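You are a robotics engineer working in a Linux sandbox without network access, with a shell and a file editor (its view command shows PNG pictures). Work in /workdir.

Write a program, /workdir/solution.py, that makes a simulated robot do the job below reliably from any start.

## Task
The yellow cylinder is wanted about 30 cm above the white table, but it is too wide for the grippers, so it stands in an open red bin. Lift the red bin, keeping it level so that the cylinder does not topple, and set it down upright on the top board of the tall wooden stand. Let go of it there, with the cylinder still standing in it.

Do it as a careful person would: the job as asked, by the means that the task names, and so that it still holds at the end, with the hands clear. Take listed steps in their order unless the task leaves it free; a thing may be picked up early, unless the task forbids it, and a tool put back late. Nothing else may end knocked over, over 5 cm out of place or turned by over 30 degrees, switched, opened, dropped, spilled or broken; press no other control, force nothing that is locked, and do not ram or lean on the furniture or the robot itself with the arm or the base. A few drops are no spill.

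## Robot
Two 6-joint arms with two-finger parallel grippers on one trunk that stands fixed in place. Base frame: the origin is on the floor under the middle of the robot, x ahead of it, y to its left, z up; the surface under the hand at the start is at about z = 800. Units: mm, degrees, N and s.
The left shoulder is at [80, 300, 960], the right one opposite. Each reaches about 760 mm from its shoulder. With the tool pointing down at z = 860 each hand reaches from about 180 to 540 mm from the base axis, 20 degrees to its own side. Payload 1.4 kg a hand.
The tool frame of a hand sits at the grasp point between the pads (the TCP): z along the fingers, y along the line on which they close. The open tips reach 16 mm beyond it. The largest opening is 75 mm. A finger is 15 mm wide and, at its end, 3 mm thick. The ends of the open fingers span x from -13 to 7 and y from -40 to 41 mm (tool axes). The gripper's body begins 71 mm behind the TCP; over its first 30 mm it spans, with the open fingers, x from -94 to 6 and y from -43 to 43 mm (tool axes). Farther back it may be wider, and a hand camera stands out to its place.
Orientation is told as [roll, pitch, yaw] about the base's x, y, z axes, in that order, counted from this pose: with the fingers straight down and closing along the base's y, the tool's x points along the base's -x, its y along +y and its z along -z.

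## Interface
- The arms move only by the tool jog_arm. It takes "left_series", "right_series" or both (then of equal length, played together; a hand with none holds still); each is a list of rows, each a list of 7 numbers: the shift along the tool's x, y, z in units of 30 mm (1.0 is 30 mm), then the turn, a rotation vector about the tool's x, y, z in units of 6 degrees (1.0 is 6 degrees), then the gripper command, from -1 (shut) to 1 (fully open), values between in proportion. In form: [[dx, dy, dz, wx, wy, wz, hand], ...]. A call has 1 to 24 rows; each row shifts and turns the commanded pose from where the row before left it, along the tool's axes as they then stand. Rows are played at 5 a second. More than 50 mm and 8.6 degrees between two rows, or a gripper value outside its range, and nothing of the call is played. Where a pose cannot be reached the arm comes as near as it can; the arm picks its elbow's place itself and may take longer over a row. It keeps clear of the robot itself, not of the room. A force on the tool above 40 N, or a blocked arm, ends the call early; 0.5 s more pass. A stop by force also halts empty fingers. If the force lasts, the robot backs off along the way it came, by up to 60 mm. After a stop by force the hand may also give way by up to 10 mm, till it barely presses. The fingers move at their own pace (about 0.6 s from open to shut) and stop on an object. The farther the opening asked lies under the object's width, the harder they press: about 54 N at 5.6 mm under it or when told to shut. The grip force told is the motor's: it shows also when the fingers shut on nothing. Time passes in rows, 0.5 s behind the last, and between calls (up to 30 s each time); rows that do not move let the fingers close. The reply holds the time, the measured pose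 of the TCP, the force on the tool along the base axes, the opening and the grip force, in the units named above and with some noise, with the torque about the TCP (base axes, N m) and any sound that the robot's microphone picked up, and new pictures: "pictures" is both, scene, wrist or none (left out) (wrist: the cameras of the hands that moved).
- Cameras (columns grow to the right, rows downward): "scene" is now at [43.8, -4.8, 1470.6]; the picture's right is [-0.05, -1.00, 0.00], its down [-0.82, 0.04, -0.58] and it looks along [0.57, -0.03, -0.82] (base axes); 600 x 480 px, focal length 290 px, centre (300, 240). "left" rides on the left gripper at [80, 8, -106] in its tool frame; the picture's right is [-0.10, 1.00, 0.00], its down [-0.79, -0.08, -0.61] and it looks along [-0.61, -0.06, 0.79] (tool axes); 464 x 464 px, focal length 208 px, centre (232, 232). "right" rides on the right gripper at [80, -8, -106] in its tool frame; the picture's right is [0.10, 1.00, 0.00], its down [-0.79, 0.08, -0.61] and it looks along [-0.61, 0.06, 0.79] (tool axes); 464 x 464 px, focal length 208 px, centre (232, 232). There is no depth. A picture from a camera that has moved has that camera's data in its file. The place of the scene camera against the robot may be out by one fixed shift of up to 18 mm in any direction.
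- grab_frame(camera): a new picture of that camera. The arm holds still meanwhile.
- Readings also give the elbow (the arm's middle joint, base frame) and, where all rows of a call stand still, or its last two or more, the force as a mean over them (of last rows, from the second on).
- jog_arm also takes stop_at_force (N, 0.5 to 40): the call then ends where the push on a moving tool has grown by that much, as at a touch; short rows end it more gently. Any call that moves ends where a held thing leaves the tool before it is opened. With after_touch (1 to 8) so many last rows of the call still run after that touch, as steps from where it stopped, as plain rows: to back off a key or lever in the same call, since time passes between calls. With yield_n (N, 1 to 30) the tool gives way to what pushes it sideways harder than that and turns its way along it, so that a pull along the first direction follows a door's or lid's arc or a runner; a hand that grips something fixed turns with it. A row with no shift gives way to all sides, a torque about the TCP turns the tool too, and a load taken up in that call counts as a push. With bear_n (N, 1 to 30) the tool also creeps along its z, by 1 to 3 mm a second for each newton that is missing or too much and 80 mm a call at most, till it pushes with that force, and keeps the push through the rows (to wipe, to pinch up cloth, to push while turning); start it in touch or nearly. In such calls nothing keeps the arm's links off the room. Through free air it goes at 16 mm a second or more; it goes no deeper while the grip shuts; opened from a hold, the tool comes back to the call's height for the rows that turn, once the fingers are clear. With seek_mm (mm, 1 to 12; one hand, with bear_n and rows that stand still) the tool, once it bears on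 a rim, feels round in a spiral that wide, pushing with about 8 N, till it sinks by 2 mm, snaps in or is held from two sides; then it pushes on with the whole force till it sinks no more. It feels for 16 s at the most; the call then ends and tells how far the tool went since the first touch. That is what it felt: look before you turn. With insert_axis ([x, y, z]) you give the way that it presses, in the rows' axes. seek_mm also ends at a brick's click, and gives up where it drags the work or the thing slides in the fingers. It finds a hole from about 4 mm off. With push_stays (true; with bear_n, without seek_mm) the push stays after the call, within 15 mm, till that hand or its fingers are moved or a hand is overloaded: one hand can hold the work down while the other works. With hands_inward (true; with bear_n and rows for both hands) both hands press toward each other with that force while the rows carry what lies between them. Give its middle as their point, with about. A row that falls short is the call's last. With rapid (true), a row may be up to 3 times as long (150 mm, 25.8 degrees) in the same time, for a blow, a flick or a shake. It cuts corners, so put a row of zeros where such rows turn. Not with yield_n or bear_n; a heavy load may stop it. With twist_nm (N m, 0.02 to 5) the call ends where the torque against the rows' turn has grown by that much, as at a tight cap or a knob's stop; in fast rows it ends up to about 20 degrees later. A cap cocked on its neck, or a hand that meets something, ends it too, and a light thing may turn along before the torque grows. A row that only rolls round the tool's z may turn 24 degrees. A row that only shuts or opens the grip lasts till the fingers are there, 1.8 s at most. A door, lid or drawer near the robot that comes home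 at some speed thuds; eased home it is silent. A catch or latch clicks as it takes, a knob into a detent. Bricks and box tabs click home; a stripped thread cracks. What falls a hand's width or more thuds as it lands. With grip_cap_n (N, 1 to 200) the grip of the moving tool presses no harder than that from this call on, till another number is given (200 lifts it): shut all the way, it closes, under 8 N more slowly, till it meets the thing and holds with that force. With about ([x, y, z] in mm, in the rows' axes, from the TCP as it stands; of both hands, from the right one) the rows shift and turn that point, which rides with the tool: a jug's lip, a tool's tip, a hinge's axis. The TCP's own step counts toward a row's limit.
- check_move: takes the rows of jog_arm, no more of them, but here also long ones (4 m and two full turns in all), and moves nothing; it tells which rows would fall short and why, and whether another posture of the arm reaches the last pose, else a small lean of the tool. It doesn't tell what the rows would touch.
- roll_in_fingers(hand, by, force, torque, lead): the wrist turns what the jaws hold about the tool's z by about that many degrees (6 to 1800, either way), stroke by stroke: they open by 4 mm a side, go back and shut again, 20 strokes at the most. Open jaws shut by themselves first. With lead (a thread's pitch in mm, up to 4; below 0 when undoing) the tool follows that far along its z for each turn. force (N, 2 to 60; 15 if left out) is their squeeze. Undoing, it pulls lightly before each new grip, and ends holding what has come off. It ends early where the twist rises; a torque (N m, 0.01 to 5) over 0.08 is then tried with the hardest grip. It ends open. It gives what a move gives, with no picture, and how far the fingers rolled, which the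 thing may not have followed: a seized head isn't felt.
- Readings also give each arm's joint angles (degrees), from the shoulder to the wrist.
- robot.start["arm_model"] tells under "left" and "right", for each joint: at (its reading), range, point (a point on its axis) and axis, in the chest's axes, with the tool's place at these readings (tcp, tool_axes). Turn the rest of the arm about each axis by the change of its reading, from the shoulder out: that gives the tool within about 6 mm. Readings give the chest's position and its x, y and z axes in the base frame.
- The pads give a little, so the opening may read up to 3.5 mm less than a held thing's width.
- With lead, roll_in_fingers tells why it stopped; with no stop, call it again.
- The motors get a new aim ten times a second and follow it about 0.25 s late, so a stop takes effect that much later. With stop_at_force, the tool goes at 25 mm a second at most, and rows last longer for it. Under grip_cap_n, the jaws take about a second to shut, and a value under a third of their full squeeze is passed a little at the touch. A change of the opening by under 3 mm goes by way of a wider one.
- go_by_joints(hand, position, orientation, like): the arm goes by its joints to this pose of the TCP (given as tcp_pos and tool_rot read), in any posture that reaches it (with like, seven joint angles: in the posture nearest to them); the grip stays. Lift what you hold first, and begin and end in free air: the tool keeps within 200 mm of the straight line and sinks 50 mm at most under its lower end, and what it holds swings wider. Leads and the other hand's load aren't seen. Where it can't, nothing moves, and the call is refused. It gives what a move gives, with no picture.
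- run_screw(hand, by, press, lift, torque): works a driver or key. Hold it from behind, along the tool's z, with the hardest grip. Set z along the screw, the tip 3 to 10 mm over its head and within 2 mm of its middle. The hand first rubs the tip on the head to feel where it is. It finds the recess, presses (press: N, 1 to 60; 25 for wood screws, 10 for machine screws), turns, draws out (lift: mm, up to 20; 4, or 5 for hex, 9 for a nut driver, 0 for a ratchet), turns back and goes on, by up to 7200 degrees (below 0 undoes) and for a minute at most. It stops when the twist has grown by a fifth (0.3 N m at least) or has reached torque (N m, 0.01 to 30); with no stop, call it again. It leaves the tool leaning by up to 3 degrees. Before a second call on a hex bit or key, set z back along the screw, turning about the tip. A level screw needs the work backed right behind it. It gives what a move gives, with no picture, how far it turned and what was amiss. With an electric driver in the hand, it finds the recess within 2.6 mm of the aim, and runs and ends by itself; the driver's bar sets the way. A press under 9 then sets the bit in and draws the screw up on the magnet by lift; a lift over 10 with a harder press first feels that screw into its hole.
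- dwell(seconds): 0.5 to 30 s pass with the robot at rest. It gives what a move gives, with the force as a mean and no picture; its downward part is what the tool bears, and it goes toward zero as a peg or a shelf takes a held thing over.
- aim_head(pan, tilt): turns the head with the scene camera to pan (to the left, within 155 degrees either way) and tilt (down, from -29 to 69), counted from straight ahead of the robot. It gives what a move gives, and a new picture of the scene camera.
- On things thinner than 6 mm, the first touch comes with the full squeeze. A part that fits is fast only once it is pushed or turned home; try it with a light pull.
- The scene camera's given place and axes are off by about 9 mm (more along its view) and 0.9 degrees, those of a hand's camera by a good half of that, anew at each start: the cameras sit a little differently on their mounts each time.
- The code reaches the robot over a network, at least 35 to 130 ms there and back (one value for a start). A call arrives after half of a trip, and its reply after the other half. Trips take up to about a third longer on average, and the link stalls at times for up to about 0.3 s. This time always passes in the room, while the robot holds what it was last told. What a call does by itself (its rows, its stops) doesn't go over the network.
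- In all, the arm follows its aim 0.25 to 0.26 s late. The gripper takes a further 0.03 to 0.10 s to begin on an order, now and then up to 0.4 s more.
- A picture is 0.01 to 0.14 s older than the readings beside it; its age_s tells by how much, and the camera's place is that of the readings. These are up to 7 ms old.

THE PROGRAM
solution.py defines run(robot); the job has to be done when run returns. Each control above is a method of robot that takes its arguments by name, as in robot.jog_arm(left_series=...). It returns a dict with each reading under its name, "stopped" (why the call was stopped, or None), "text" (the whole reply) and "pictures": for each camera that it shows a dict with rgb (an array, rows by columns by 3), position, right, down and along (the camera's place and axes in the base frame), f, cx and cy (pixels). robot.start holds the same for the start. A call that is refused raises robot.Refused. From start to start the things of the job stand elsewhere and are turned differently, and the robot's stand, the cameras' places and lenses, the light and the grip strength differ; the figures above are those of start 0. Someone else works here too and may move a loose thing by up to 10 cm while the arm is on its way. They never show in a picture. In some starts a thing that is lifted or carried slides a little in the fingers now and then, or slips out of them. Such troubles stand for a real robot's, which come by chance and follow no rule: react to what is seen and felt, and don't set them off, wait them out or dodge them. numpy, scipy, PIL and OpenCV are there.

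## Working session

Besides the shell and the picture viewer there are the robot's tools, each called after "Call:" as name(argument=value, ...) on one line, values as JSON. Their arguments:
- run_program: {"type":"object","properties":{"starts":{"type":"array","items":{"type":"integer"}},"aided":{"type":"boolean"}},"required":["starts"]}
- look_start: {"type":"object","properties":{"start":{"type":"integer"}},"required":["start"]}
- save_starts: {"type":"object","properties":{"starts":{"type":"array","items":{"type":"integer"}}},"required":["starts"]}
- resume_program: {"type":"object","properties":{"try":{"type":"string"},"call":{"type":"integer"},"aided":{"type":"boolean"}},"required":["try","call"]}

Start 0 reads:
time_s: 0.0
left_tcp_pos: [304.5, 300.0, 884.3]
left_tool_rot: [0.4, 0.2, -0.5]
left_contact_force: [-0.2, -0.1, -0.3]
left_torque: [0.0, 0.0, -0.01]
left_finger_gap: 75.0
left_grip_force: 0.2
left_joint angles: [0.3, 7.9, 0.0, 118.4, 53.8, 90.4, -0.2]
left_elbow: [117.6, 300.2, 1220.6]
right_tcp_pos: [306.3, -301.0, 874.5]
right_tool_rot: [0.1, -0.2, 0.0]
right_contact_force: [1.0, 0.0, -0.3]
right_torque: [-0.03, -0.02, -0.01]
right_finger_gap: 74.9
right_grip_force: 0.0
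right_joint angles: [-0.3, 8.8, 0.0, 119.7, 51.2, 89.9, -0.3]
right_elbow: [118.4, -298.0, 1223.6]
chest position: [0.0, -0.1, 960.0]
chest axes: [[1.0, 0.0, 0.0], [0.0, 1.0, 0.0], [0.0, 0.0, 1.0]]
head pan, tilt: [-3.1, 54.9]
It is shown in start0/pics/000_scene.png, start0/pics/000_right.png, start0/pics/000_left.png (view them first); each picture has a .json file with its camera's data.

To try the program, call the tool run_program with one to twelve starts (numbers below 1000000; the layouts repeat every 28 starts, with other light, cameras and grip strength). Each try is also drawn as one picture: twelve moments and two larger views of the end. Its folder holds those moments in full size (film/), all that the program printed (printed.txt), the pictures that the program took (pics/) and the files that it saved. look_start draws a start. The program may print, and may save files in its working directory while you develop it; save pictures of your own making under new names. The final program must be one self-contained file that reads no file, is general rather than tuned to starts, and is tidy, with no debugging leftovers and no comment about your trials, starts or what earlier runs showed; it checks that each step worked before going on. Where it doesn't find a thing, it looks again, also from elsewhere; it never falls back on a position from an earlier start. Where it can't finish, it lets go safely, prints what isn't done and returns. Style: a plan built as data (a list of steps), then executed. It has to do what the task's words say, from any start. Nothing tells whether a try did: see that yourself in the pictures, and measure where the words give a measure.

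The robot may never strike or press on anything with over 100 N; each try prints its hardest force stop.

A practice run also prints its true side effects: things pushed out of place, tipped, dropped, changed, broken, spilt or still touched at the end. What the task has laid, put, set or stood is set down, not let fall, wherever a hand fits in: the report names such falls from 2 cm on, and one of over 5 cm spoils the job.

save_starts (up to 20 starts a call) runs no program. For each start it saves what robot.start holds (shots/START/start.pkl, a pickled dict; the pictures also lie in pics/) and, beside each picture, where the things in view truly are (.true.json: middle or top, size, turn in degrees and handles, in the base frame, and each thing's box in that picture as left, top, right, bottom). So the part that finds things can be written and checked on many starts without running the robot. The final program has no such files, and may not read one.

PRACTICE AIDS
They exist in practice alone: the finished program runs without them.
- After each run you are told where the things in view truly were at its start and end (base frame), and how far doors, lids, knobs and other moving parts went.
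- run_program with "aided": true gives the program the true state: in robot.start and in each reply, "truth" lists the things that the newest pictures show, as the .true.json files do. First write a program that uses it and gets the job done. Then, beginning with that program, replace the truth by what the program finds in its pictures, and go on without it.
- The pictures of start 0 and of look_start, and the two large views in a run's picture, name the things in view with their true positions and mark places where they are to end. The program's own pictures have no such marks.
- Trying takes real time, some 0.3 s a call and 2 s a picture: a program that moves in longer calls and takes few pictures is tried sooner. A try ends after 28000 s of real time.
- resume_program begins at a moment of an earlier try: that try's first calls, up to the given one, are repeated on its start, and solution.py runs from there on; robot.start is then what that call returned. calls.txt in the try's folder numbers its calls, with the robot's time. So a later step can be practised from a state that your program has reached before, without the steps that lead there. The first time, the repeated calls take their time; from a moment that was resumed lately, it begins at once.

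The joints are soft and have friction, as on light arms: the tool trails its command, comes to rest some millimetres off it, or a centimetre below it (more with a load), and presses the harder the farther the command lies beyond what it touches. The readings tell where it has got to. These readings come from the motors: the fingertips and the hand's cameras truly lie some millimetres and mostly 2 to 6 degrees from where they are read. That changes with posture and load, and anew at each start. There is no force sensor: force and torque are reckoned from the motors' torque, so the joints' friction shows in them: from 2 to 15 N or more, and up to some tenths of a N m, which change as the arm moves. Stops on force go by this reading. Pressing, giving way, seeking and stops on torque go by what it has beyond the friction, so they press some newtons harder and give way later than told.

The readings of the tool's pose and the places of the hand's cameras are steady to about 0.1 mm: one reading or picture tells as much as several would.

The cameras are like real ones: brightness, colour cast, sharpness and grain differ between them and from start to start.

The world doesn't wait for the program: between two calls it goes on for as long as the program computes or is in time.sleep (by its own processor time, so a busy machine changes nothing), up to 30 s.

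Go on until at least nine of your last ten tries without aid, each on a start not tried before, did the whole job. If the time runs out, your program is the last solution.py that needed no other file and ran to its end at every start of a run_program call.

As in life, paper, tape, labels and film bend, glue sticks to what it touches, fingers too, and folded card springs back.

```bash
cd /workdir; ls -laR . | head -50; cat start0/pics/*.json; nproc; python -V
```

```text
.:
total 16
drwxr-xr-x  4 agent agent 4096 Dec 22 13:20 .
drwxr-xr-x 22 root  root  4096 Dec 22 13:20 ..
drwxr-xr-x  2 agent agent 4096 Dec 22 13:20 pics
drwxr-xr-x  3 agent agent 4096 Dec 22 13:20 start0

./pics:
total 8
drwxr-xr-x 2 agent agent 4096 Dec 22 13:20 .
drwxr-xr-x 4 agent agent 4096 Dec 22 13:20 ..

./start0:
total 12
drwxr-xr-x 3 agent agent 4096 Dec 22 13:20 .
drwxr-xr-x 4 agent agent 4096 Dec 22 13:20 ..
drwxr-xr-x 2 agent agent 4096 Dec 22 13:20 pics

./start0/pics:
total 852
drwxr-xr-x 2 agent agent   4096 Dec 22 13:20 .
drwxr-xr-x 3 agent agent   4096 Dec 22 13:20 ..
-rw-r--r-- 1 agent agent    195 Jan  1  1970 000_left.json
-rw-r--r-- 1 agent agent 235265 Jan  1  1970 000_left.png
-rw-r--r-- 1 agent agent    196 Jan  1  1970 000_right.json
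-rw-r--r-- 1 agent agent 250759 Jan  1  1970 000_right.png
-rw-r--r-- 1 agent agent    195 Jan  1  1970 000_scene.json
-rw-r--r-- 1 agent agent 358052 Jan  1  1970 000_scene.png
{"position": [224.5, 307.5, 990.8], "right": [0.1046, 0.9945, 0.0072], "down": [0.7886, -0.0874, 0.6088], "along": [0.6061, -0.058, -0.7933], "f": 207.8, "cx": 232.0, "cy": 232.0, "age_s": 0.124}{"position": [226.4, -308.8, 980.4], "right": [-0.0994, 0.9951, 0.0029], "down": [0.7846, 0.0766, 0.6152], "along": [0.6119, 0.0634, -0.7883], "f": 207.8, "cx": 232.0, "cy": 232.0, "age_s": 0.106}{"position": [43.8, -4.8, 1470.6], "right": [-0.0533, -0.9986, 0.0], "down": [-0.8168, 0.0436, -0.5753], "along": [0.5745, -0.0306, -0.8179], "f": 290.5, "cx": 300.0, "cy": 240.0, "age_s": 0.131}2
Python 3.13.15
```

View /workdir/start0/pics/000_scene.png

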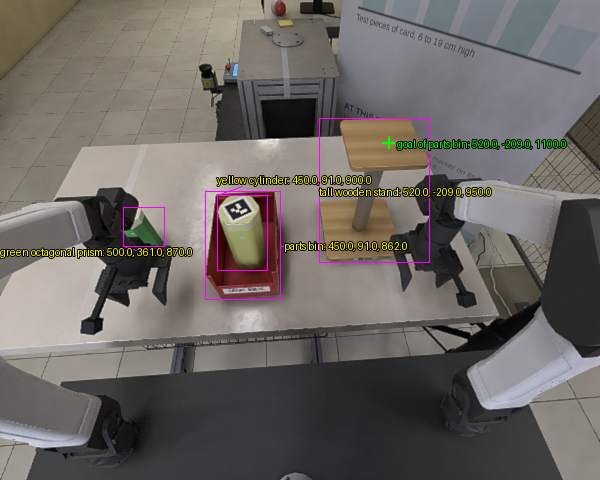

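View /workdir/start0/pics/000_right.png

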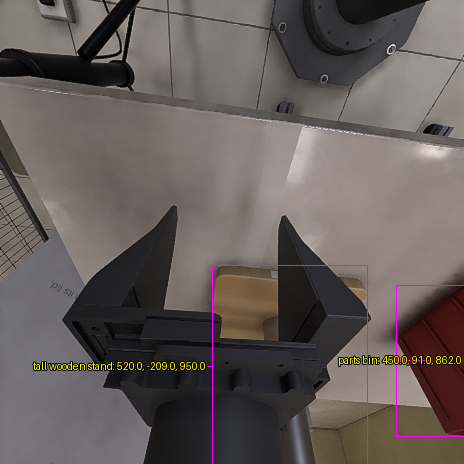

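View /workdir/start0/pics/000_left.png

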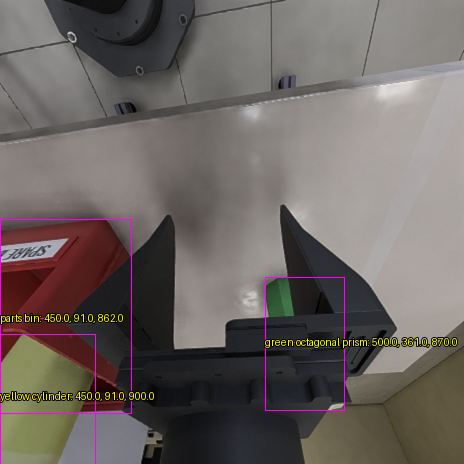

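Call:
save_starts(starts=[0,1,2,3,4,5,6,7,8,9,10,11,12,13,14,15,16,17,18,19])

```text
shots/0: start.pkl, pics/000_scene.true.json, pics/000_right.true.json, pics/000_left.true.json
shots/1: start.pkl, pics/000_scene.true.json, pics/000_right.true.json, pics/000_left.true.json
shots/2: start.pkl, pics/000_scene.true.json, pics/000_right.true.json, pics/000_left.true.json
shots/3: start.pkl, pics/000_scene.true.json, pics/000_right.true.json, pics/000_left.true.json
shots/4: start.pkl, pics/000_scene.true.json, pics/000_right.true.json, pics/000_left.true.json
shots/5: start.pkl, pics/000_scene.true.json, pics/000_right.true.json, pics/000_left.true.json
shots/6: start.pkl, pics/000_scene.true.json, pics/000_right.true.json, pics/000_left.true.json
shots/7: start.pkl, pics/000_scene.true.json, pics/000_right.true.json, pics/000_left.true.json
shots/8: start.pkl, pics/000_scene.true.json, pics/000_right.true.json, pics/000_left.true.json
shots/9: start.pkl, pics/000_scene.true.json, pics/000_right.true.json, pics/000_left.true.json
shots/10: start.pkl, pics/000_scene.true.json, pics/000_right.true.json, pics/000_left.true.json
shots/11: start.pkl, pics/000_scene.true.json, pics/000_right.true.json, pics/000_left.true.json
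shots/12: start.pkl, pics/000_scene.true.json, pics/000_right.true.json, pics/000_left.true.json
shots/13: start.pkl, pics/000_scene.true.json, pics/000_right.true.json, pics/000_left.true.json
shots/14: start.pkl, pics/000_scene.true.json, pics/000_right.true.json, pics/000_left.true.json
shots/15: start.pkl, pics/000_scene.true.json, pics/000_right.true.json, pics/000_left.true.json
shots/16: start.pkl, pics/000_scene.true.json, pics/000_right.true.json, pics/000_left.true.json
shots/17: start.pkl, pics/000_scene.true.json, pics/000_right.true.json, pics/000_left.true.json
shots/18: start.pkl, pics/000_scene.true.json, pics/000_right.true.json, pics/000_left.true.json
shots/19: start.pkl, pics/000_scene.true.json, pics/000_right.true.json, pics/000_left.true.json
```

Call:
save_starts(starts=[20,21,22,23,24,25,26,27,28,29,30,31,32,33,34,35,36,37,38,39])

```text
shots/20: start.pkl, pics/000_scene.true.json, pics/000_right.true.json, pics/000_left.true.json
shots/21: start.pkl, pics/000_scene.true.json, pics/000_right.true.json, pics/000_left.true.json
shots/22: start.pkl, pics/000_scene.true.json, pics/000_right.true.json, pics/000_left.true.json
shots/23: start.pkl, pics/000_scene.true.json, pics/000_right.true.json, pics/000_left.true.json
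shots/24: start.pkl, pics/000_scene.true.json, pics/000_right.true.json, pics/000_left.true.json
shots/25: start.pkl, pics/000_scene.true.json, pics/000_right.true.json, pics/000_left.true.json
shots/26: start.pkl, pics/000_scene.true.json, pics/000_right.true.json, pics/000_left.true.json
shots/27: start.pkl, pics/000_scene.true.json, pics/000_right.true.json, pics/000_left.true.json
shots/28: start.pkl, pics/000_scene.true.json, pics/000_right.true.json, pics/000_left.true.json
shots/29: start.pkl, pics/000_scene.true.json, pics/000_right.true.json, pics/000_left.true.json
shots/30: start.pkl, pics/000_scene.true.json, pics/000_right.true.json, pics/000_left.true.json
shots/31: start.pkl, pics/000_scene.true.json, pics/000_right.true.json, pics/000_left.true.json
shots/32: start.pkl, pics/000_scene.true.json, pics/000_right.true.json, pics/000_left.true.json
shots/33: start.pkl, pics/000_scene.true.json, pics/000_right.true.json, pics/000_left.true.json
shots/34: start.pkl, pics/000_scene.true.json, pics/000_right.true.json, pics/000_left.true.json
shots/35: start.pkl, pics/000_scene.true.json, pics/000_right.true.json, pics/000_left.true.json
shots/36: start.pkl, pics/000_scene.true.json, pics/000_right.true.json, pics/000_left.true.json
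shots/37: start.pkl, pics/000_scene.true.json, pics/000_right.true.json, pics/000_left.true.json
shots/38: start.pkl, pics/000_scene.true.json, pics/000_right.true.json, pics/000_left.true.json
shots/39: start.pkl, pics/000_scene.true.json, pics/000_right.true.json, pics/000_left.true.json
```

```bash
cd /workdir; ls shots/0 shots/0/pics; cat shots/0/pics/000_scene.true.json; echo; python -c "
import pickle,pprint
s=pickle.load(open('shots/0/start.pkl','rb'))
for k,v in s.items():
    if k=='pictures':
        for c,p in v.items(): print(c,{a:(b if a!='rgb' else b.shape) for a,b in p.items()})
    else: print(k); pprint.pprint(v,width=200)
"
```

```text
shots/0:
pics
start.pkl

shots/0/pics:
000_left.json
000_left.png
000_left.true.json
000_right.json
000_right.png
000_right.true.json
000_scene.json
000_scene.png
000_scene.true.json
{"time_s": 0.0, "things": [{"name": "parts bin", "centre": [450.0, 91.0, 862.0], "size": [150.0, 235.0, 125.0], "yaw": -90.0, "tilt": 0, "foot_top_z": [800.0, 925.0], "handles": [[336.0, 91.0, 865.0]], "box": [205, 191, 280, 299]}, {"name": "top of the tall wooden stand", "top": [520.0, -209.0, 1100.0], "size": [130.0, 130.0], "yaw": -90.0}, {"name": "green octagonal prism", "centre": [500.0, 361.0, 870.0], "size": [61.0, 61.0, 140.0], "yaw": -90.0, "tilt": 0, "foot_top_z": [800.0, 940.0], "box": [123, 207, 164, 246]}, {"name": "tall wooden stand", "centre": [520.0, -209.0, 950.0], "size": [200.0, 200.0, 300.0], "yaw": -90.0, "tilt": 0, "foot_top_z": [800.0, 1100.0], "box": [319, 118, 429, 262]}, {"name": "yellow cylinder", "centre": [450.0, 91.0, 900.0], "size": [87.0, 81.0, 192.0], "yaw": -90.0, "tilt": 0, "foot_top_z": [804.0, 996.0], "box": [217, 195, 267, 270]}]}
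stopped
None
text
('time_s: 0.0\n'
 'left_tcp_pos: [304.5, 300.0, 884.3]\n'
 'left_tool_rot: [0.4, 0.2, -0.5]\n'
 'left_contact_force: [-0.2, -0.1, -0.3]\n'
 'left_torque: [0.0, 0.0, -0.01]\n'
 'left_finger_gap: 75.0\n'
 'left_grip_force: 0.2\n'
 'left_joint angles: [0.3, 7.9, 0.0, 118.4, 53.8, 90.4, -0.2]\n'
 'left_elbow: [117.6, 300.2, 1220.6]\n'
 'right_tcp_pos: [306.3, -301.0, 874.5]\n'
 'right_tool_rot: [0.1, -0.2, 0.0]\n'
 'right_contact_force: [1.0, 0.0, -0.3]\n'
 'right_torque: [-0.03, -0.02, -0.01]\n'
 'right_finger_gap: 74.9\n'
 'right_grip_force: 0.0\n'
 'right_joint angles: [-0.3, 8.8, 0.0, 119.7, 51.2, 89.9, -0.3]\n'
 'right_elbow: [118.4, -298.0, 1223.6]\n'
 'chest position: [0.0, -0.1, 960.0]\n'
 'chest axes: [[1.0, 0.0, 0.0], [0.0, 1.0, 0.0], [0.0, 0.0, 1.0]]\n'
 'head pan, tilt: [-3.1, 54.9]')
time_s
0.0
left_tcp_pos
[304.5, 300.0, 884.3]
left_tool_rot
[0.4, 0.2, -0.5]
left_contact_force
[-0.2, -0.1, -0.3]
left_torque
[0.0, 0.0, -0.01]
left_finger_gap
75.0
left_grip_force
0.2
left_joint angles
[0.3, 7.9, 0.0, 118.4, 53.8, 90.4, -0.2]
left_elbow
[117.6, 300.2, 1220.6]
right_tcp_pos
[306.3, -301.0, 874.5]
right_tool_rot
[0.1, -0.2, 0.0]
right_contact_force
[1.0, 0.0, -0.3]
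right_torque
[-0.03, -0.02, -0.01]
right_finger_gap
74.9
right_grip_force
0.0
right_joint angles
[-0.3, 8.8, 0.0, 119.7, 51.2, 89.9, -0.3]
right_elbow
[118.4, -298.0, 1223.6]
chest position
[0.0, -0.1, 960.0]
chest axes
[[1.0, 0.0, 0.0], [0.0, 1.0, 0.0], [0.0, 0.0, 1.0]]
head pan, tilt
[-3.1, 54.9]
scene {'position': array([  43.8,   -4.8, 1470.6]), 'right': array([-0.0533, -0.9986,  0.    ]), 'down': array([-0.8168,  0.0436, -0.5753]), 'along': array([ 0.5745, -0.0306, -0.8179]), 'f': 290.5, 'cx': 300.0, 'cy': 240.0, 'age_s': 0.131, 'rgb': (480, 600, 3)}
right {'position': array([ 226.4, -308.8,  980.4]), 'right': array([-0.0994,  0.9951,  0.0029]), 'down': array([0.7846, 0.0766, 0.6152]), 'along': array([ 0.6119,  0.0634, -0.7883]), 'f': 207.8, 'cx': 232.0, 'cy': 232.0, 'age_s': 0.106, 'rgb': (464, 464, 3)}
left {'position': array([224.5, 307.5, 990.8]), 'right': array([0.1046, 0.9945, 0.0072]), 'down': array([ 0.7886, -0.0874,  0.6088]), 'along': array([ 0.6061, -0.058 , -0.7933]), 'f': 207.8, 'cx': 232.0, 'cy': 232.0, 'age_s': 0.124, 'rgb': (464, 464, 3)}
arm_model
{'left': {'at': [0.27, 7.94, 0.0, 118.45, 53.8, 90.37, -0.2],
          'axis': [[0.0, 0.0, -1.0], [0.0047, 1.0, 0.0], [0.0, 0.0, 0.0], [0.0047, 1.0, 0.0], [0.0047, 1.0, 0.0], [1.0, -0.0047, -0.0033], [0.0033, -0.0066, 1.0]],
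          'point': [[60.0, 300.0, -40.9], [80.0, 299.9, 0.0], [80.0, 299.9, 0.0], [116.5, 299.7, 261.5], [349.3, 298.6, 164.4], [388.5, 298.4, 90.3], [348.9, 298.9, 55.1]],
          'range': [[-148.0, 173.0], [-88.0, 118.0], [0.0, 0.0], [2.0, 175.0], [-88.0, 88.0], [2.0, 178.0], [-118.0, 118.0]],
          'slides': [False, False, False, False, False, False, False],
          'tcp': [304.5, 300.1, -75.7],
          'tool_axes': [[-1.0, 0.0082, 0.0033], [0.0082, 0.9999, 0.0065], [-0.0033, 0.0066, -1.0]]},
 'right': {'at': [-0.26, 8.83, 0.0, 119.73, 51.22, 89.86, -0.31],
           'axis': [[0.0, 0.0, 1.0], [0.0046, 1.0, 0.0], [0.0, 0.0, 0.0], [0.0046, 1.0, 0.0], [0.0046, 1.0, 0.0], [-1.0, 0.0046, -0.0038], [0.0038, 0.0024, -1.0]],
           'point': [[60.0, -300.0, -40.9], [80.0, -300.1, 0.0], [80.0, -300.1, 0.0], [120.5, -300.3, 260.9], [349.5, -301.3, 155.1], [389.3, -301.5, 81.2], [349.9, -301.2, 45.8]],
           'range': [[-148.0, 173.0], [-88.0, 118.0], [0.0, 0.0], [2.0, 175.0], [-88.0, 88.0], [2.0, 178.0], [-118.0, 118.0]],
           'slides': [False, False, False, False, False, False, False],
           'tcp': [306.4, -301.0, -85.4],
           'tool_axes': [[-1.0, -0.0008, -0.0038], [-0.0008, 1.0, 0.0024], [0.0038, 0.0024, -1.0]]}}
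```

```bash
cd /workdir; python -c "
import json,pickle
for i in range(40):
    t=json.load(open(f'shots/{i}/pics/000_scene.true.json'))['things']
    s=pickle.load(open(f'shots/{i}/start.pkl','rb'))
    print(i, s['left_tcp_pos'], s['right_tcp_pos'], s['chest position'], s['head pan, tilt'], s['pictures']['scene']['f'],s['pictures']['left']['f'])
    for x in sorted(t,key=lambda x:x['name']): print('    ',x['name'],x.get('centre',x.get('top')),x['size'],x['yaw'],x.get('foot_top_z'),x.get('handles',''))
"
python -c "
from PIL import Image
for k in range(0,40,12):
    W=Image.new('RGB',(2400,1440))
    for j,i in enumerate(range(k,min(40,k+12))):
        W.paste(Image.open(f'shots/{i}/pics/000_scene.png'),(j%4*600,j//4*480))
    W.save(f'pics/m{k}.png')
"
```

```text
0 [304.5, 300.0, 884.3] [306.3, -301.0, 874.5] [0.0, -0.1, 960.0] [-3.1, 54.9] 290.5 207.8
     green octagonal prism [500.0, 361.0, 870.0] [61.0, 61.0, 140.0] -90.0 [800.0, 940.0] 
     parts bin [450.0, 91.0, 862.0] [150.0, 235.0, 125.0] -90.0 [800.0, 925.0] [[336.0, 91.0, 865.0]]
     tall wooden stand [520.0, -209.0, 950.0] [200.0, 200.0, 300.0] -90.0 [800.0, 1100.0] 
     top of the tall wooden stand [520.0, -209.0, 1100.0] [130.0, 130.0] -90.0 None 
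     yellow cylinder [450.0, 91.0, 900.0] [87.0, 81.0, 192.0] -90.0 [804.0, 996.0] 
1 [393.6, 301.0, 887.9] [395.9, -299.6, 884.3] [-0.1, 0.1, 959.9] [7.8, 57.8] 232.3 207.8
     green octagonal prism [527.0, 400.0, 870.0] [61.0, 61.0, 140.0] -90.0 [800.0, 940.0] 
     parts bin [477.0, 130.0, 862.0] [150.0, 235.0, 125.0] -90.0 [800.0, 925.0] [[363.0, 130.0, 865.0]]
     tall wooden stand [547.0, -170.0, 950.0] [200.0, 200.0, 300.0] -90.0 [800.0, 1100.0] 
     top of the tall wooden stand [547.0, -170.0, 1100.0] [130.0, 130.0] -90.0 None 
     yellow cylinder [477.0, 130.0, 900.0] [87.0, 81.0, 192.0] -90.0 [804.0, 996.0] 
2 [397.4, 299.6, 887.2] [396.9, -299.7, 885.8] [-0.1, 0.0, 960.0] [-17.6, 62.0] 241.9 207.8
     green octagonal prism [389.0, 400.0, 870.0] [61.0, 61.0, 140.0] -90.0 [800.0, 940.0] 
     parts bin [339.0, 130.0, 862.0] [150.0, 235.0, 125.0] -90.0 [800.0, 925.0] [[224.0, 130.0, 865.0]]
     tall wooden stand [409.0, -170.0, 950.0] [200.0, 200.0, 300.0] -90.0 [800.0, 1100.0] 
     top of the tall wooden stand [409.0, -170.0, 1100.0] [130.0, 130.0] -90.0 None 
     yellow cylinder [339.0, 130.0, 900.0] [87.0, 81.0, 192.0] -90.0 [804.0, 996.0] 
3 [223.2, 608.7, 886.8] [399.2, -299.2, 884.2] [-0.1, 0.0, 959.9] [26.9, 39.0] 274.2 207.8
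     green octagonal prism [550.0, 638.0, 870.0] [61.0, 61.0, 140.0] -90.0 [800.0, 940.0] 
     parts bin [500.0, 368.0, 862.0] [150.0, 235.0, 125.0] -90.0 [800.0, 925.0] [[386.0, 368.0, 865.0]]
     tall wooden stand [570.0, 68.0, 950.0] [200.0, 200.0, 300.0] -90.0 [800.0, 1100.0] 
     top of the tall wooden stand [570.0, 68.0, 1100.0] [130.0, 130.0] -90.0 None 
     yellow cylinder [500.0, 368.0, 900.0] [87.0, 81.0, 192.0] -90.0 [804.0, 996.0] 
4 [399.8, 297.4, 886.8] [398.7, -301.2, 885.6] [-0.2, -0.1, 960.1] [-15.0, 44.2] 276.3 207.8
     green octagonal prism [599.0, 350.0, 870.0] [61.0, 61.0, 140.0] -90.0 [800.0, 940.0] 
     parts bin [549.0, 80.0, 862.0] [150.0, 235.0, 125.0] -90.0 [800.0, 925.0] [[435.0, 80.0, 865.0]]
     tall wooden stand [619.0, -220.0, 950.0] [200.0, 200.0, 300.0] -90.0 [800.0, 1100.0] 
     top of the tall wooden stand [619.0, -220.0, 1100.0] [130.0, 130.0] -90.0 None 
     yellow cylinder [549.0, 80.0, 900.0] [87.0, 81.0, 192.0] -90.0 [804.0, 996.0] 
5 [398.0, 302.9, 884.8] [303.2, -300.1, 884.5] [-0.1, 0.0, 960.0] [-22.5, 51.3] 301.1 207.8
     green octagonal prism [500.0, 172.0, 870.0] [61.0, 61.0, 140.0] -90.0 [800.0, 940.0] 
     parts bin [450.0, -98.0, 862.0] [150.0, 235.0, 125.0] -90.0 [800.0, 925.0] [[336.0, -98.0, 865.0]]
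     tall wooden stand [520.0, -398.0, 950.0] [200.0, 200.0, 300.0] -90.0 [800.0, 1100.0] 
     top of the tall wooden stand [520.0, -398.0, 1100.0] [130.0, 130.0] -90.0 None 
     yellow cylinder [450.0, -98.0, 900.0] [87.0, 81.0, 192.0] -90.0 [804.0, 996.0] 
6 [398.1, 298.9, 885.0] [307.5, -301.8, 884.5] [-0.0, 0.1, 959.9] [-11.1, 43.3] 263.8 207.8
     green octagonal prism [550.0, 327.0, 870.0] [61.0, 61.0, 140.0] -90.0 [800.0, 940.0] 
     parts bin [500.0, 57.0, 862.0] [150.0, 235.0, 125.0] -90.0 [800.0, 925.0] [[386.0, 57.0, 865.0]]
     tall wooden stand [570.0, -243.0, 950.0] [200.0, 200.0, 300.0] -90.0 [800.0, 1100.0] 
     top of the tall wooden stand [570.0, -243.0, 1100.0] [130.0, 130.0] -90.0 None Traceback (most recent call last):
  File "<string>", line 7, in <module>
    for x in sorted(t,key=lambda x:x['name']): print('    ',x['name'],x.get('centre',x.get('top')),x['size'],x['yaw'],x.get('foot_top_z'),x.get('handles',''))
                                                                                                   ~^^^^^^^^
KeyError: 'size'
```

View /workdir/pics/m0.png

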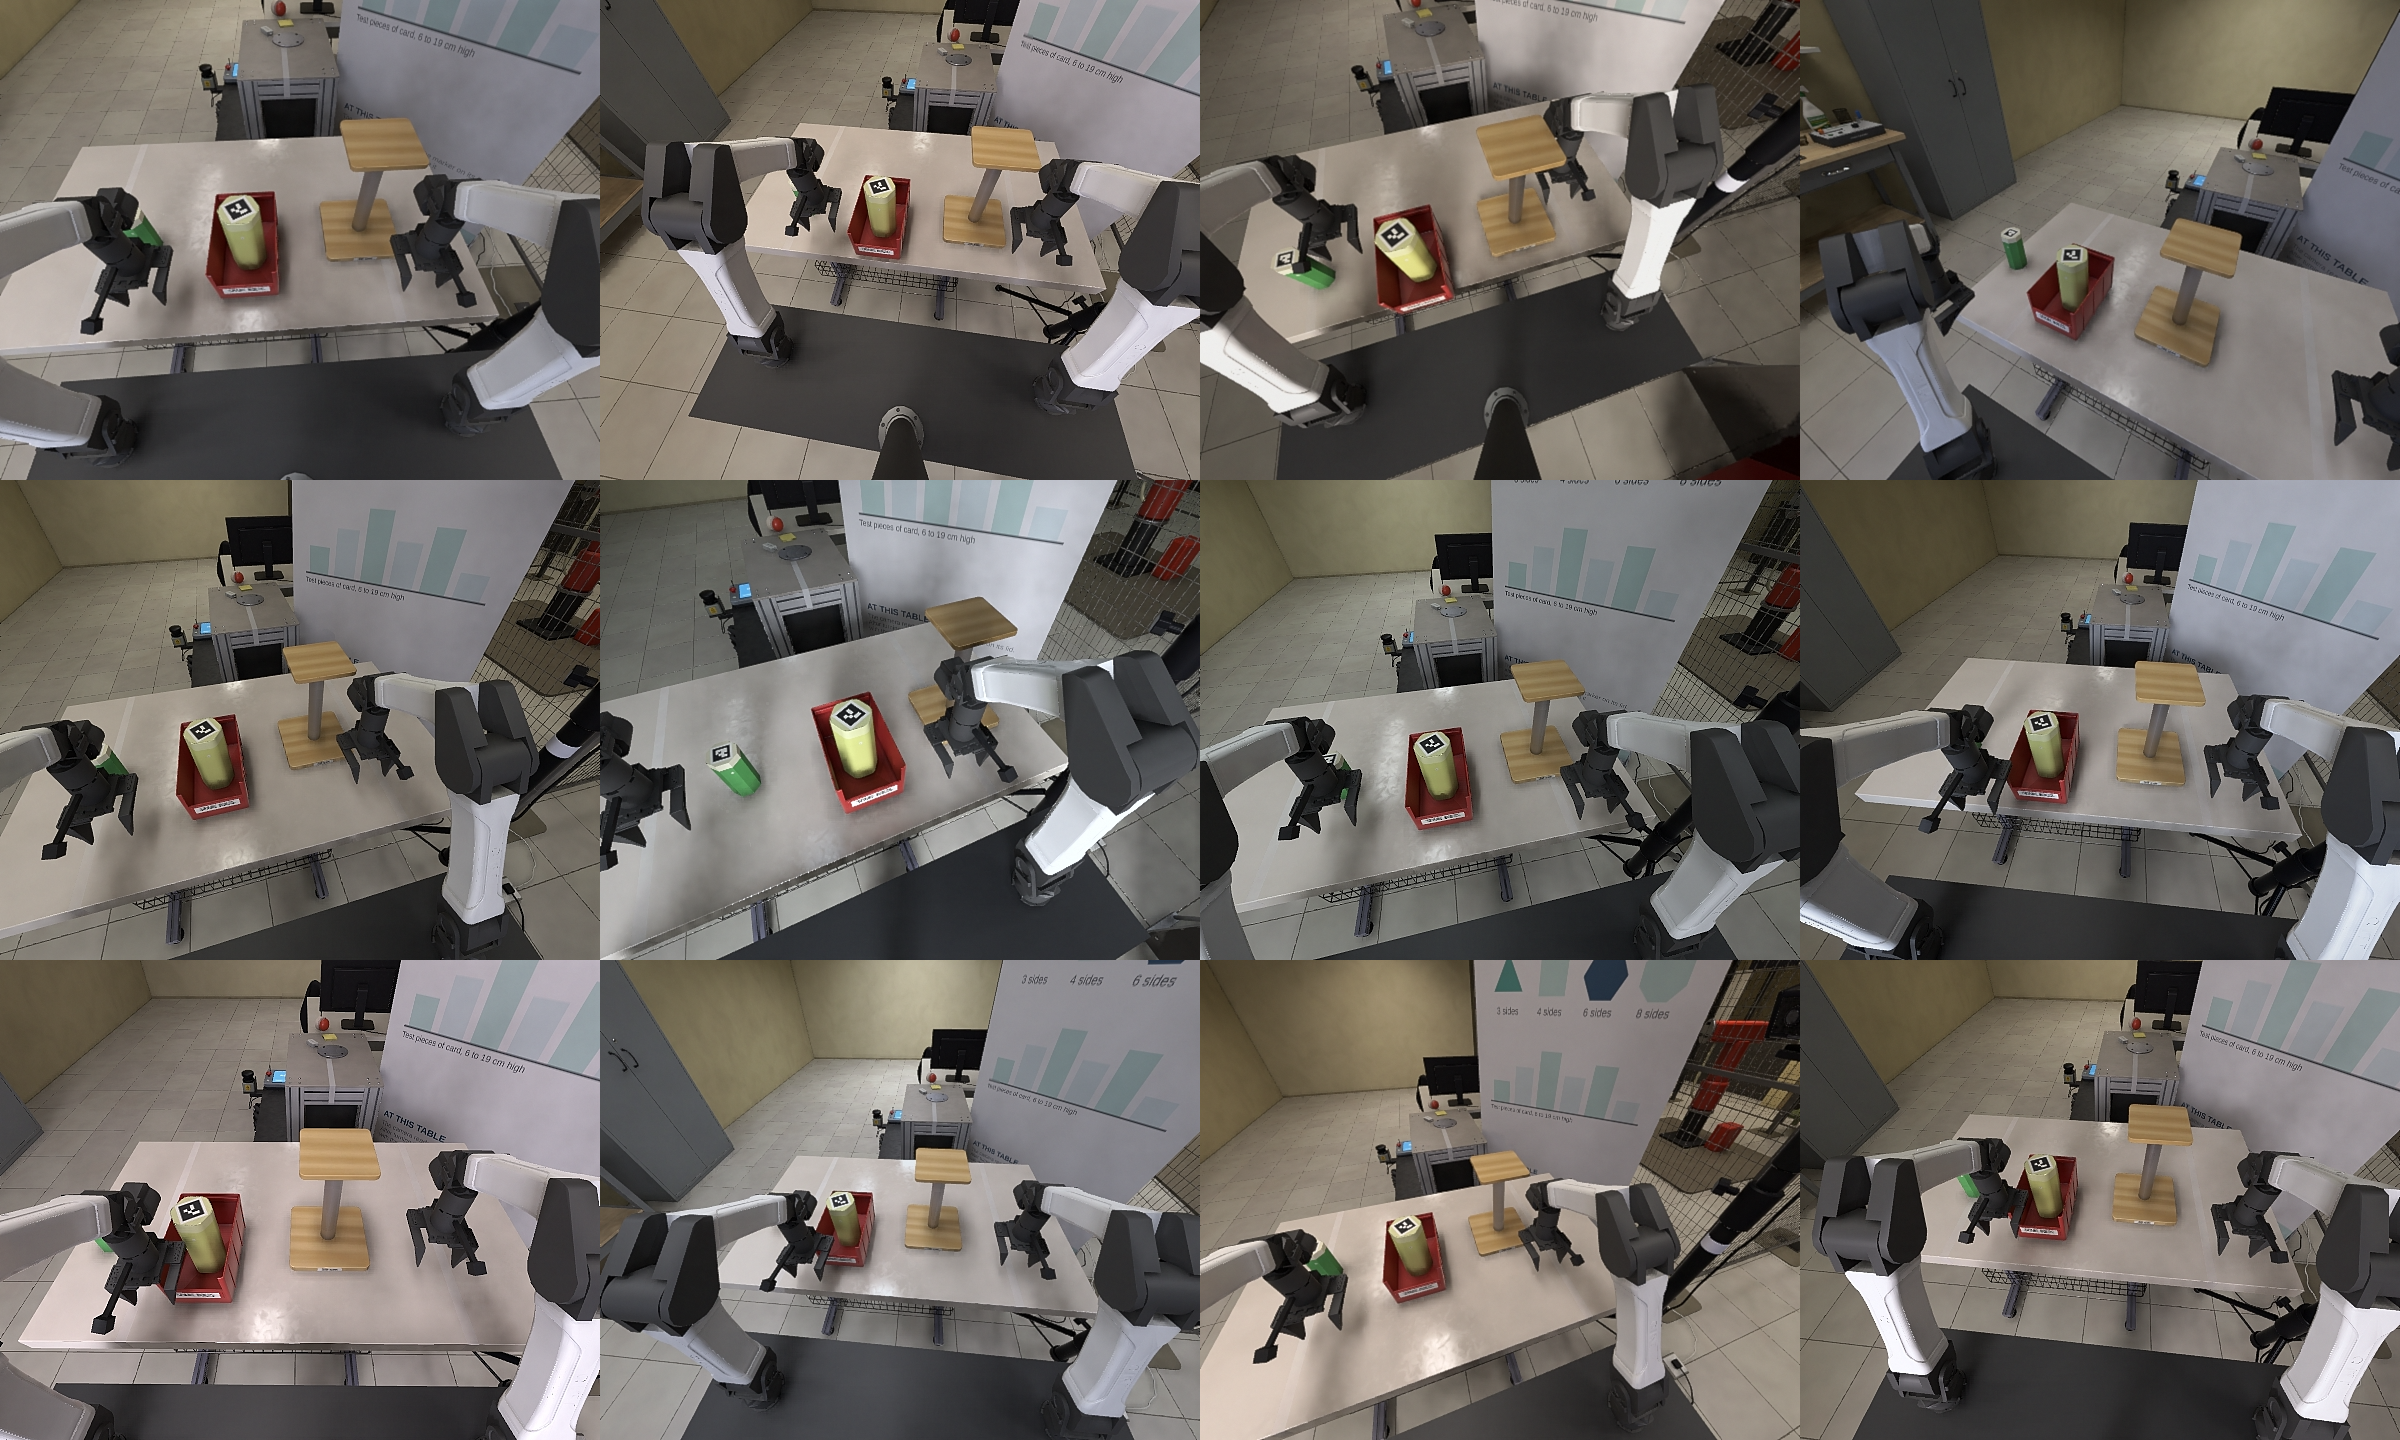

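```bash
cd /workdir; python -c "
import json,pickle
names=set()
for i in range(40):
    t=json.load(open(f'shots/{i}/pics/000_scene.true.json'))['things']
    for c in ('left','right'): t+=json.load(open(f'shots/{i}/pics/000_{c}.true.json'))['things']
    s=pickle.load(open(f'shots/{i}/start.pkl','rb'))
    d={x['name']:x for x in t}
    names|=set(d)
    g=lambda n: ([int(v) for v in d[n].get('centre',d[n].get('top',[]))],d[n].get('yaw')) if n in d else None
    print(i, [int(v) for v in s['left_tcp_pos']],[int(v) for v in s['right_tcp_pos']], 'bin',g('parts bin'),'cyl',g('yellow cylinder'),'st',g('tall wooden stand'),'gr',g('green octagonal prism'), s['pictures']['scene']['f'])
print(names)
"; cat shots/6/pics/000_scene.true.json
```

```text
0 [304, 300, 884] [306, -301, 874] bin ([450, 91, 862], -90.0) cyl ([450, 91, 900], -90.0) st ([520, -209, 950], -90.0) gr ([500, 361, 870], -90.0) 290.5
1 [393, 301, 887] [395, -299, 884] bin ([477, 130, 862], -90.0) cyl ([477, 130, 900], -90.0) st ([547, -170, 950], -90.0) gr ([527, 400, 870], -90.0) 232.3
2 [397, 299, 887] [396, -299, 885] bin ([339, 130, 862], -90.0) cyl ([339, 130, 900], -90.0) st ([409, -170, 950], -90.0) gr ([389, 400, 870], -90.0) 241.9
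3 [223, 608, 886] [399, -299, 884] bin ([500, 368, 862], -90.0) cyl ([500, 368, 900], -90.0) st ([570, 68, 950], -90.0) gr ([550, 638, 870], -90.0) 274.2
4 [399, 297, 886] [398, -301, 885] bin ([549, 80, 862], -90.0) cyl ([549, 80, 900], -90.0) st ([619, -220, 950], -90.0) gr ([599, 350, 870], -90.0) 276.3
5 [398, 302, 884] [303, -300, 884] bin ([450, -98, 862], -90.0) cyl ([450, -98, 900], -90.0) st ([520, -398, 950], -90.0) gr ([500, 172, 870], -90.0) 301.1
6 [398, 298, 885] [307, -301, 884] bin ([500, 57, 862], -90.0) cyl ([500, 57, 900], -90.0) st ([570, -243, 950], -90.0) gr ([550, 327, 870], -90.0) 263.8
7 [305, 300, 885] [397, -299, 884] bin ([489, 180, 862], -90.0) cyl ([489, 180, 900], -90.0) st ([559, -120, 950], -90.0) gr ([539, 450, 870], -90.0) 254.7
8 [305, 298, 886] [397, -303, 884] bin ([450, 228, 862], -90.0) cyl ([450, 228, 900], -90.0) st ([520, -72, 950], -90.0) gr ([500, 498, 870], -90.0) 299.6
9 [306, 300, 885] [394, -299, 884] bin ([500, 235, 862], -90.0) cyl ([500, 235, 900], -90.0) st ([570, -65, 950], -90.0) gr ([550, 505, 870], -90.0) 224.9
10 [397, 299, 885] [398, -299, 884] bin ([570, 80, 862], -90.0) cyl ([570, 80, 900], -90.0) st ([640, -220, 950], -90.0) gr ([620, 350, 870], -90.0) 231.0
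11 [396, 303, 884] [399, -303, 884] bin ([550, 216, 862], -90.0) cyl ([550, 216, 900], -90.0) st ([620, -84, 950], -90.0) gr ([600, 486, 870], -90.0) 263.0
12 [306, 297, 884] [305, -299, 874] bin ([450, -49, 862], -90.0) cyl ([450, -49, 900], -90.0) st ([520, -349, 950], -90.0) gr ([500, 221, 870], -90.0) 295.8
13 [233, 601, 885] [397, -299, 884] bin ([450, 332, 862], -90.0) cyl ([450, 332, 900], -90.0) st ([520, 32, 950], -90.0) gr ([500, 602, 870], -90.0) 230.0
14 [398, 301, 886] [394, -299, 885] bin ([407, 130, 862], -90.0) cyl ([407, 130, 900], -90.0) st ([477, -170, 950], -90.0) gr ([457, 400, 870], -90.0) 225.5
15 [396, 300, 886] [393, -298, 884] bin ([550, 5, 862], -90.0) cyl ([550, 5, 900], -90.0) st ([620, -295, 950], -90.0) gr ([600, 275, 870], -90.0) 266.8
16 [303, 299, 885] [393, -298, 884] bin ([450, 212, 862], -90.0) cyl ([450, 212, 900], -90.0) st ([520, -88, 950], -90.0) gr ([500, 482, 870], -90.0) 239.8
17 [399, 298, 884] [396, -299, 884] bin ([550, 119, 862], -90.0) cyl ([550, 119, 900], -90.0) st ([620, -181, 950], -90.0) gr ([600, 389, 870], -90.0) 241.5
18 [397, 303, 884] [398, -301, 884] bin ([525, 130, 862], -90.0) cyl ([525, 130, 900], -90.0) st ([595, -170, 950], -90.0) gr ([575, 400, 870], -90.0) 247.1
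19 [397, 297, 885] [306, -298, 884] bin ([500, 96, 862], -90.0) cyl ([500, 96, 900], -90.0) st ([570, -204, 950], -90.0) gr ([550, 366, 870], -90.0) 257.4
20 [306, 297, 884] [396, -302, 884] bin ([450, 236, 862], -90.0) cyl ([450, 236, 900], -90.0) st ([520, -64, 950], -90.0) gr ([500, 506, 870], -90.0) 223.8
21 [398, 299, 885] [397, -297, 884] bin ([550, 4, 862], -90.0) cyl ([550, 4, 900], -90.0) st ([620, -296, 950], -90.0) gr ([600, 274, 870], -90.0) 259.1
22 [397, 300, 885] [307, -299, 884] bin ([500, -38, 862], -90.0) cyl ([500, -38, 900], -90.0) st ([570, -338, 950], -90.0) gr ([550, 232, 870], -90.0) 246.1
23 [233, 603, 891] [395, -300, 884] bin ([500, 345, 862], -90.0) cyl ([500, 345, 900], -90.0) st ([570, 45, 950], -90.0) gr ([550, 615, 870], -90.0) 275.5
24 [397, 300, 885] [398, -300, 885] bin ([550, 30, 862], -90.0) cyl ([550, 30, 900], -90.0) st ([620, -270, 950], -90.0) gr ([600, 300, 870], -90.0) 255.5
25 [398, 299, 885] [399, -297, 884] bin ([550, 2, 862], -90.0) cyl ([550, 2, 900], -90.0) st ([620, -298, 950], -90.0) gr ([600, 272, 870], -90.0) 282.6
26 [289, 374, 884] [396, -300, 884] bin ([379, 180, 862], -90.0) cyl ([379, 180, 900], -90.0) st ([449, -120, 950], -90.0) gr ([429, 450, 870], -90.0) 267.7
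27 [293, 376, 884] [397, -297, 886] bin ([379, 180, 862], -90.0) cyl ([379, 180, 900], -90.0) st ([449, -120, 950], -90.0) gr ([429, 450, 870], -90.0) 230.2
28 [305, 302, 884] [306, -301, 874] bin ([450, 91, 862], -90.0) cyl ([450, 91, 900], -90.0) st ([520, -209, 950], -90.0) gr ([500, 361, 870], -90.0) 223.7
29 [393, 299, 888] [396, -297, 884] bin ([477, 130, 862], -90.0) cyl ([477, 130, 900], -90.0) st ([547, -170, 950], -90.0) gr ([527, 400, 870], -90.0) 233.4
30 [397, 299, 887] [397, -299, 886] bin ([339, 130, 862], -90.0) cyl ([339, 130, 900], -90.0) st ([409, -170, 950], -90.0) gr ([389, 400, 870], -90.0) 228.7
31 [223, 608, 886] [399, -299, 884] bin ([500, 368, 862], -90.0) cyl ([500, 368, 900], -90.0) st ([570, 68, 950], -90.0) gr ([550, 638, 870], -90.0) 304.7
32 [399, 297, 886] [398, -297, 885] bin ([549, 80, 862], -90.0) cyl ([549, 80, 900], -90.0) st ([619, -220, 950], -90.0) gr ([599, 350, 870], -90.0) 286.3
33 [398, 302, 885] [303, -300, 884] bin ([450, -98, 862], -90.0) cyl ([450, -98, 900], -90.0) st ([520, -398, 950], -90.0) gr ([500, 172, 870], -90.0) 238.3
34 [397, 301, 884] [307, -300, 884] bin ([500, 57, 862], -90.0) cyl ([500, 57, 900], -90.0) st ([570, -243, 950], -90.0) gr ([550, 327, 870], -90.0) 261.8
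35 [298, 246, 884] [398, -302, 884] bin ([489, 180, 862], -90.0) cyl ([489, 180, 900], -90.0) st ([559, -120, 950], -90.0) gr ([539, 450, 870], -90.0) 242.8
36 [305, 298, 886] [397, -302, 884] bin ([450, 228, 862], -90.0) cyl ([450, 228, 900], -90.0) st ([520, -72, 950], -90.0) gr ([500, 498, 870], -90.0) 251.2
37 [306, 300, 884] [394, -299, 884] bin ([500, 235, 862], -90.0) cyl ([500, 235, 900], -90.0) st ([570, -65, 950], -90.0) gr ([550, 505, 870], -90.0) 251.4
38 [396, 297, 885] [397, -297, 884] bin ([570, 80, 862], -90.0) cyl ([570, 80, 900], -90.0) st ([640, -220, 950], -90.0) gr ([620, 350, 870], -90.0) 269.3
39 [396, 299, 884] [399, -303, 884] bin ([550, 216, 862], -90.0) cyl ([550, 216, 900], -90.0) st ([620, -84, 950], -90.0) gr ([600, 486, 870], -90.0) 279.4
{'tall wooden stand', 'upper clamp knob', 'parts bin', 'top of the tall wooden stand', 'green octagonal prism', 'yellow cylinder'}
{"time_s": 0.0, "things": [{"name": "parts bin", "centre": [500.0, 57.0, 862.0], "size": [150.0, 235.0, 125.0], "yaw": -90.0, "tilt": 0, "foot_top_z": [800.0, 925.0], "handles": [[386.0, 57.0, 865.0]], "box": [205, 247, 273, 350]}, {"name": "top of the tall wooden stand", "top": [570.0, -243.0, 1100.0], "size": [130.0, 130.0], "yaw": -90.0}, {"name": "green octagonal prism", "centre": [550.0, 327.0, 870.0], "size": [61.0, 61.0, 140.0], "yaw": -90.0, "tilt": 0, "foot_top_z": [800.0, 940.0], "box": [123, 271, 161, 320]}, {"name": "yellow cylinder", "centre": [500.0, 57.0, 900.0], "size": [87.0, 81.0, 192.0], "yaw": -90.0, "tilt": 0, "foot_top_z": [804.0, 996.0], "box": [213, 252, 259, 320]}, {"name": "tall wooden stand", "centre": [570.0, -243.0, 950.0], "size": [200.0, 200.0, 300.0], "yaw": -90.0, "tilt": 0, "foot_top_z": [800.0, 1100.0], "box": [300, 179, 385, 304]}, {"name": "upper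 clamp knob", "centre": [389.0, -645.0, 1109.0], "handles": [[393.0, -643.0, 1109.0]], "moves": "turns", "axis": [0.85, 0.52, 0.0], "pivot": [362.0, -662.0, 1109.0], "now": 0.0, "shut_open": [0.0, 180.0], "box": [533, 205, 568, 229]}]}
```

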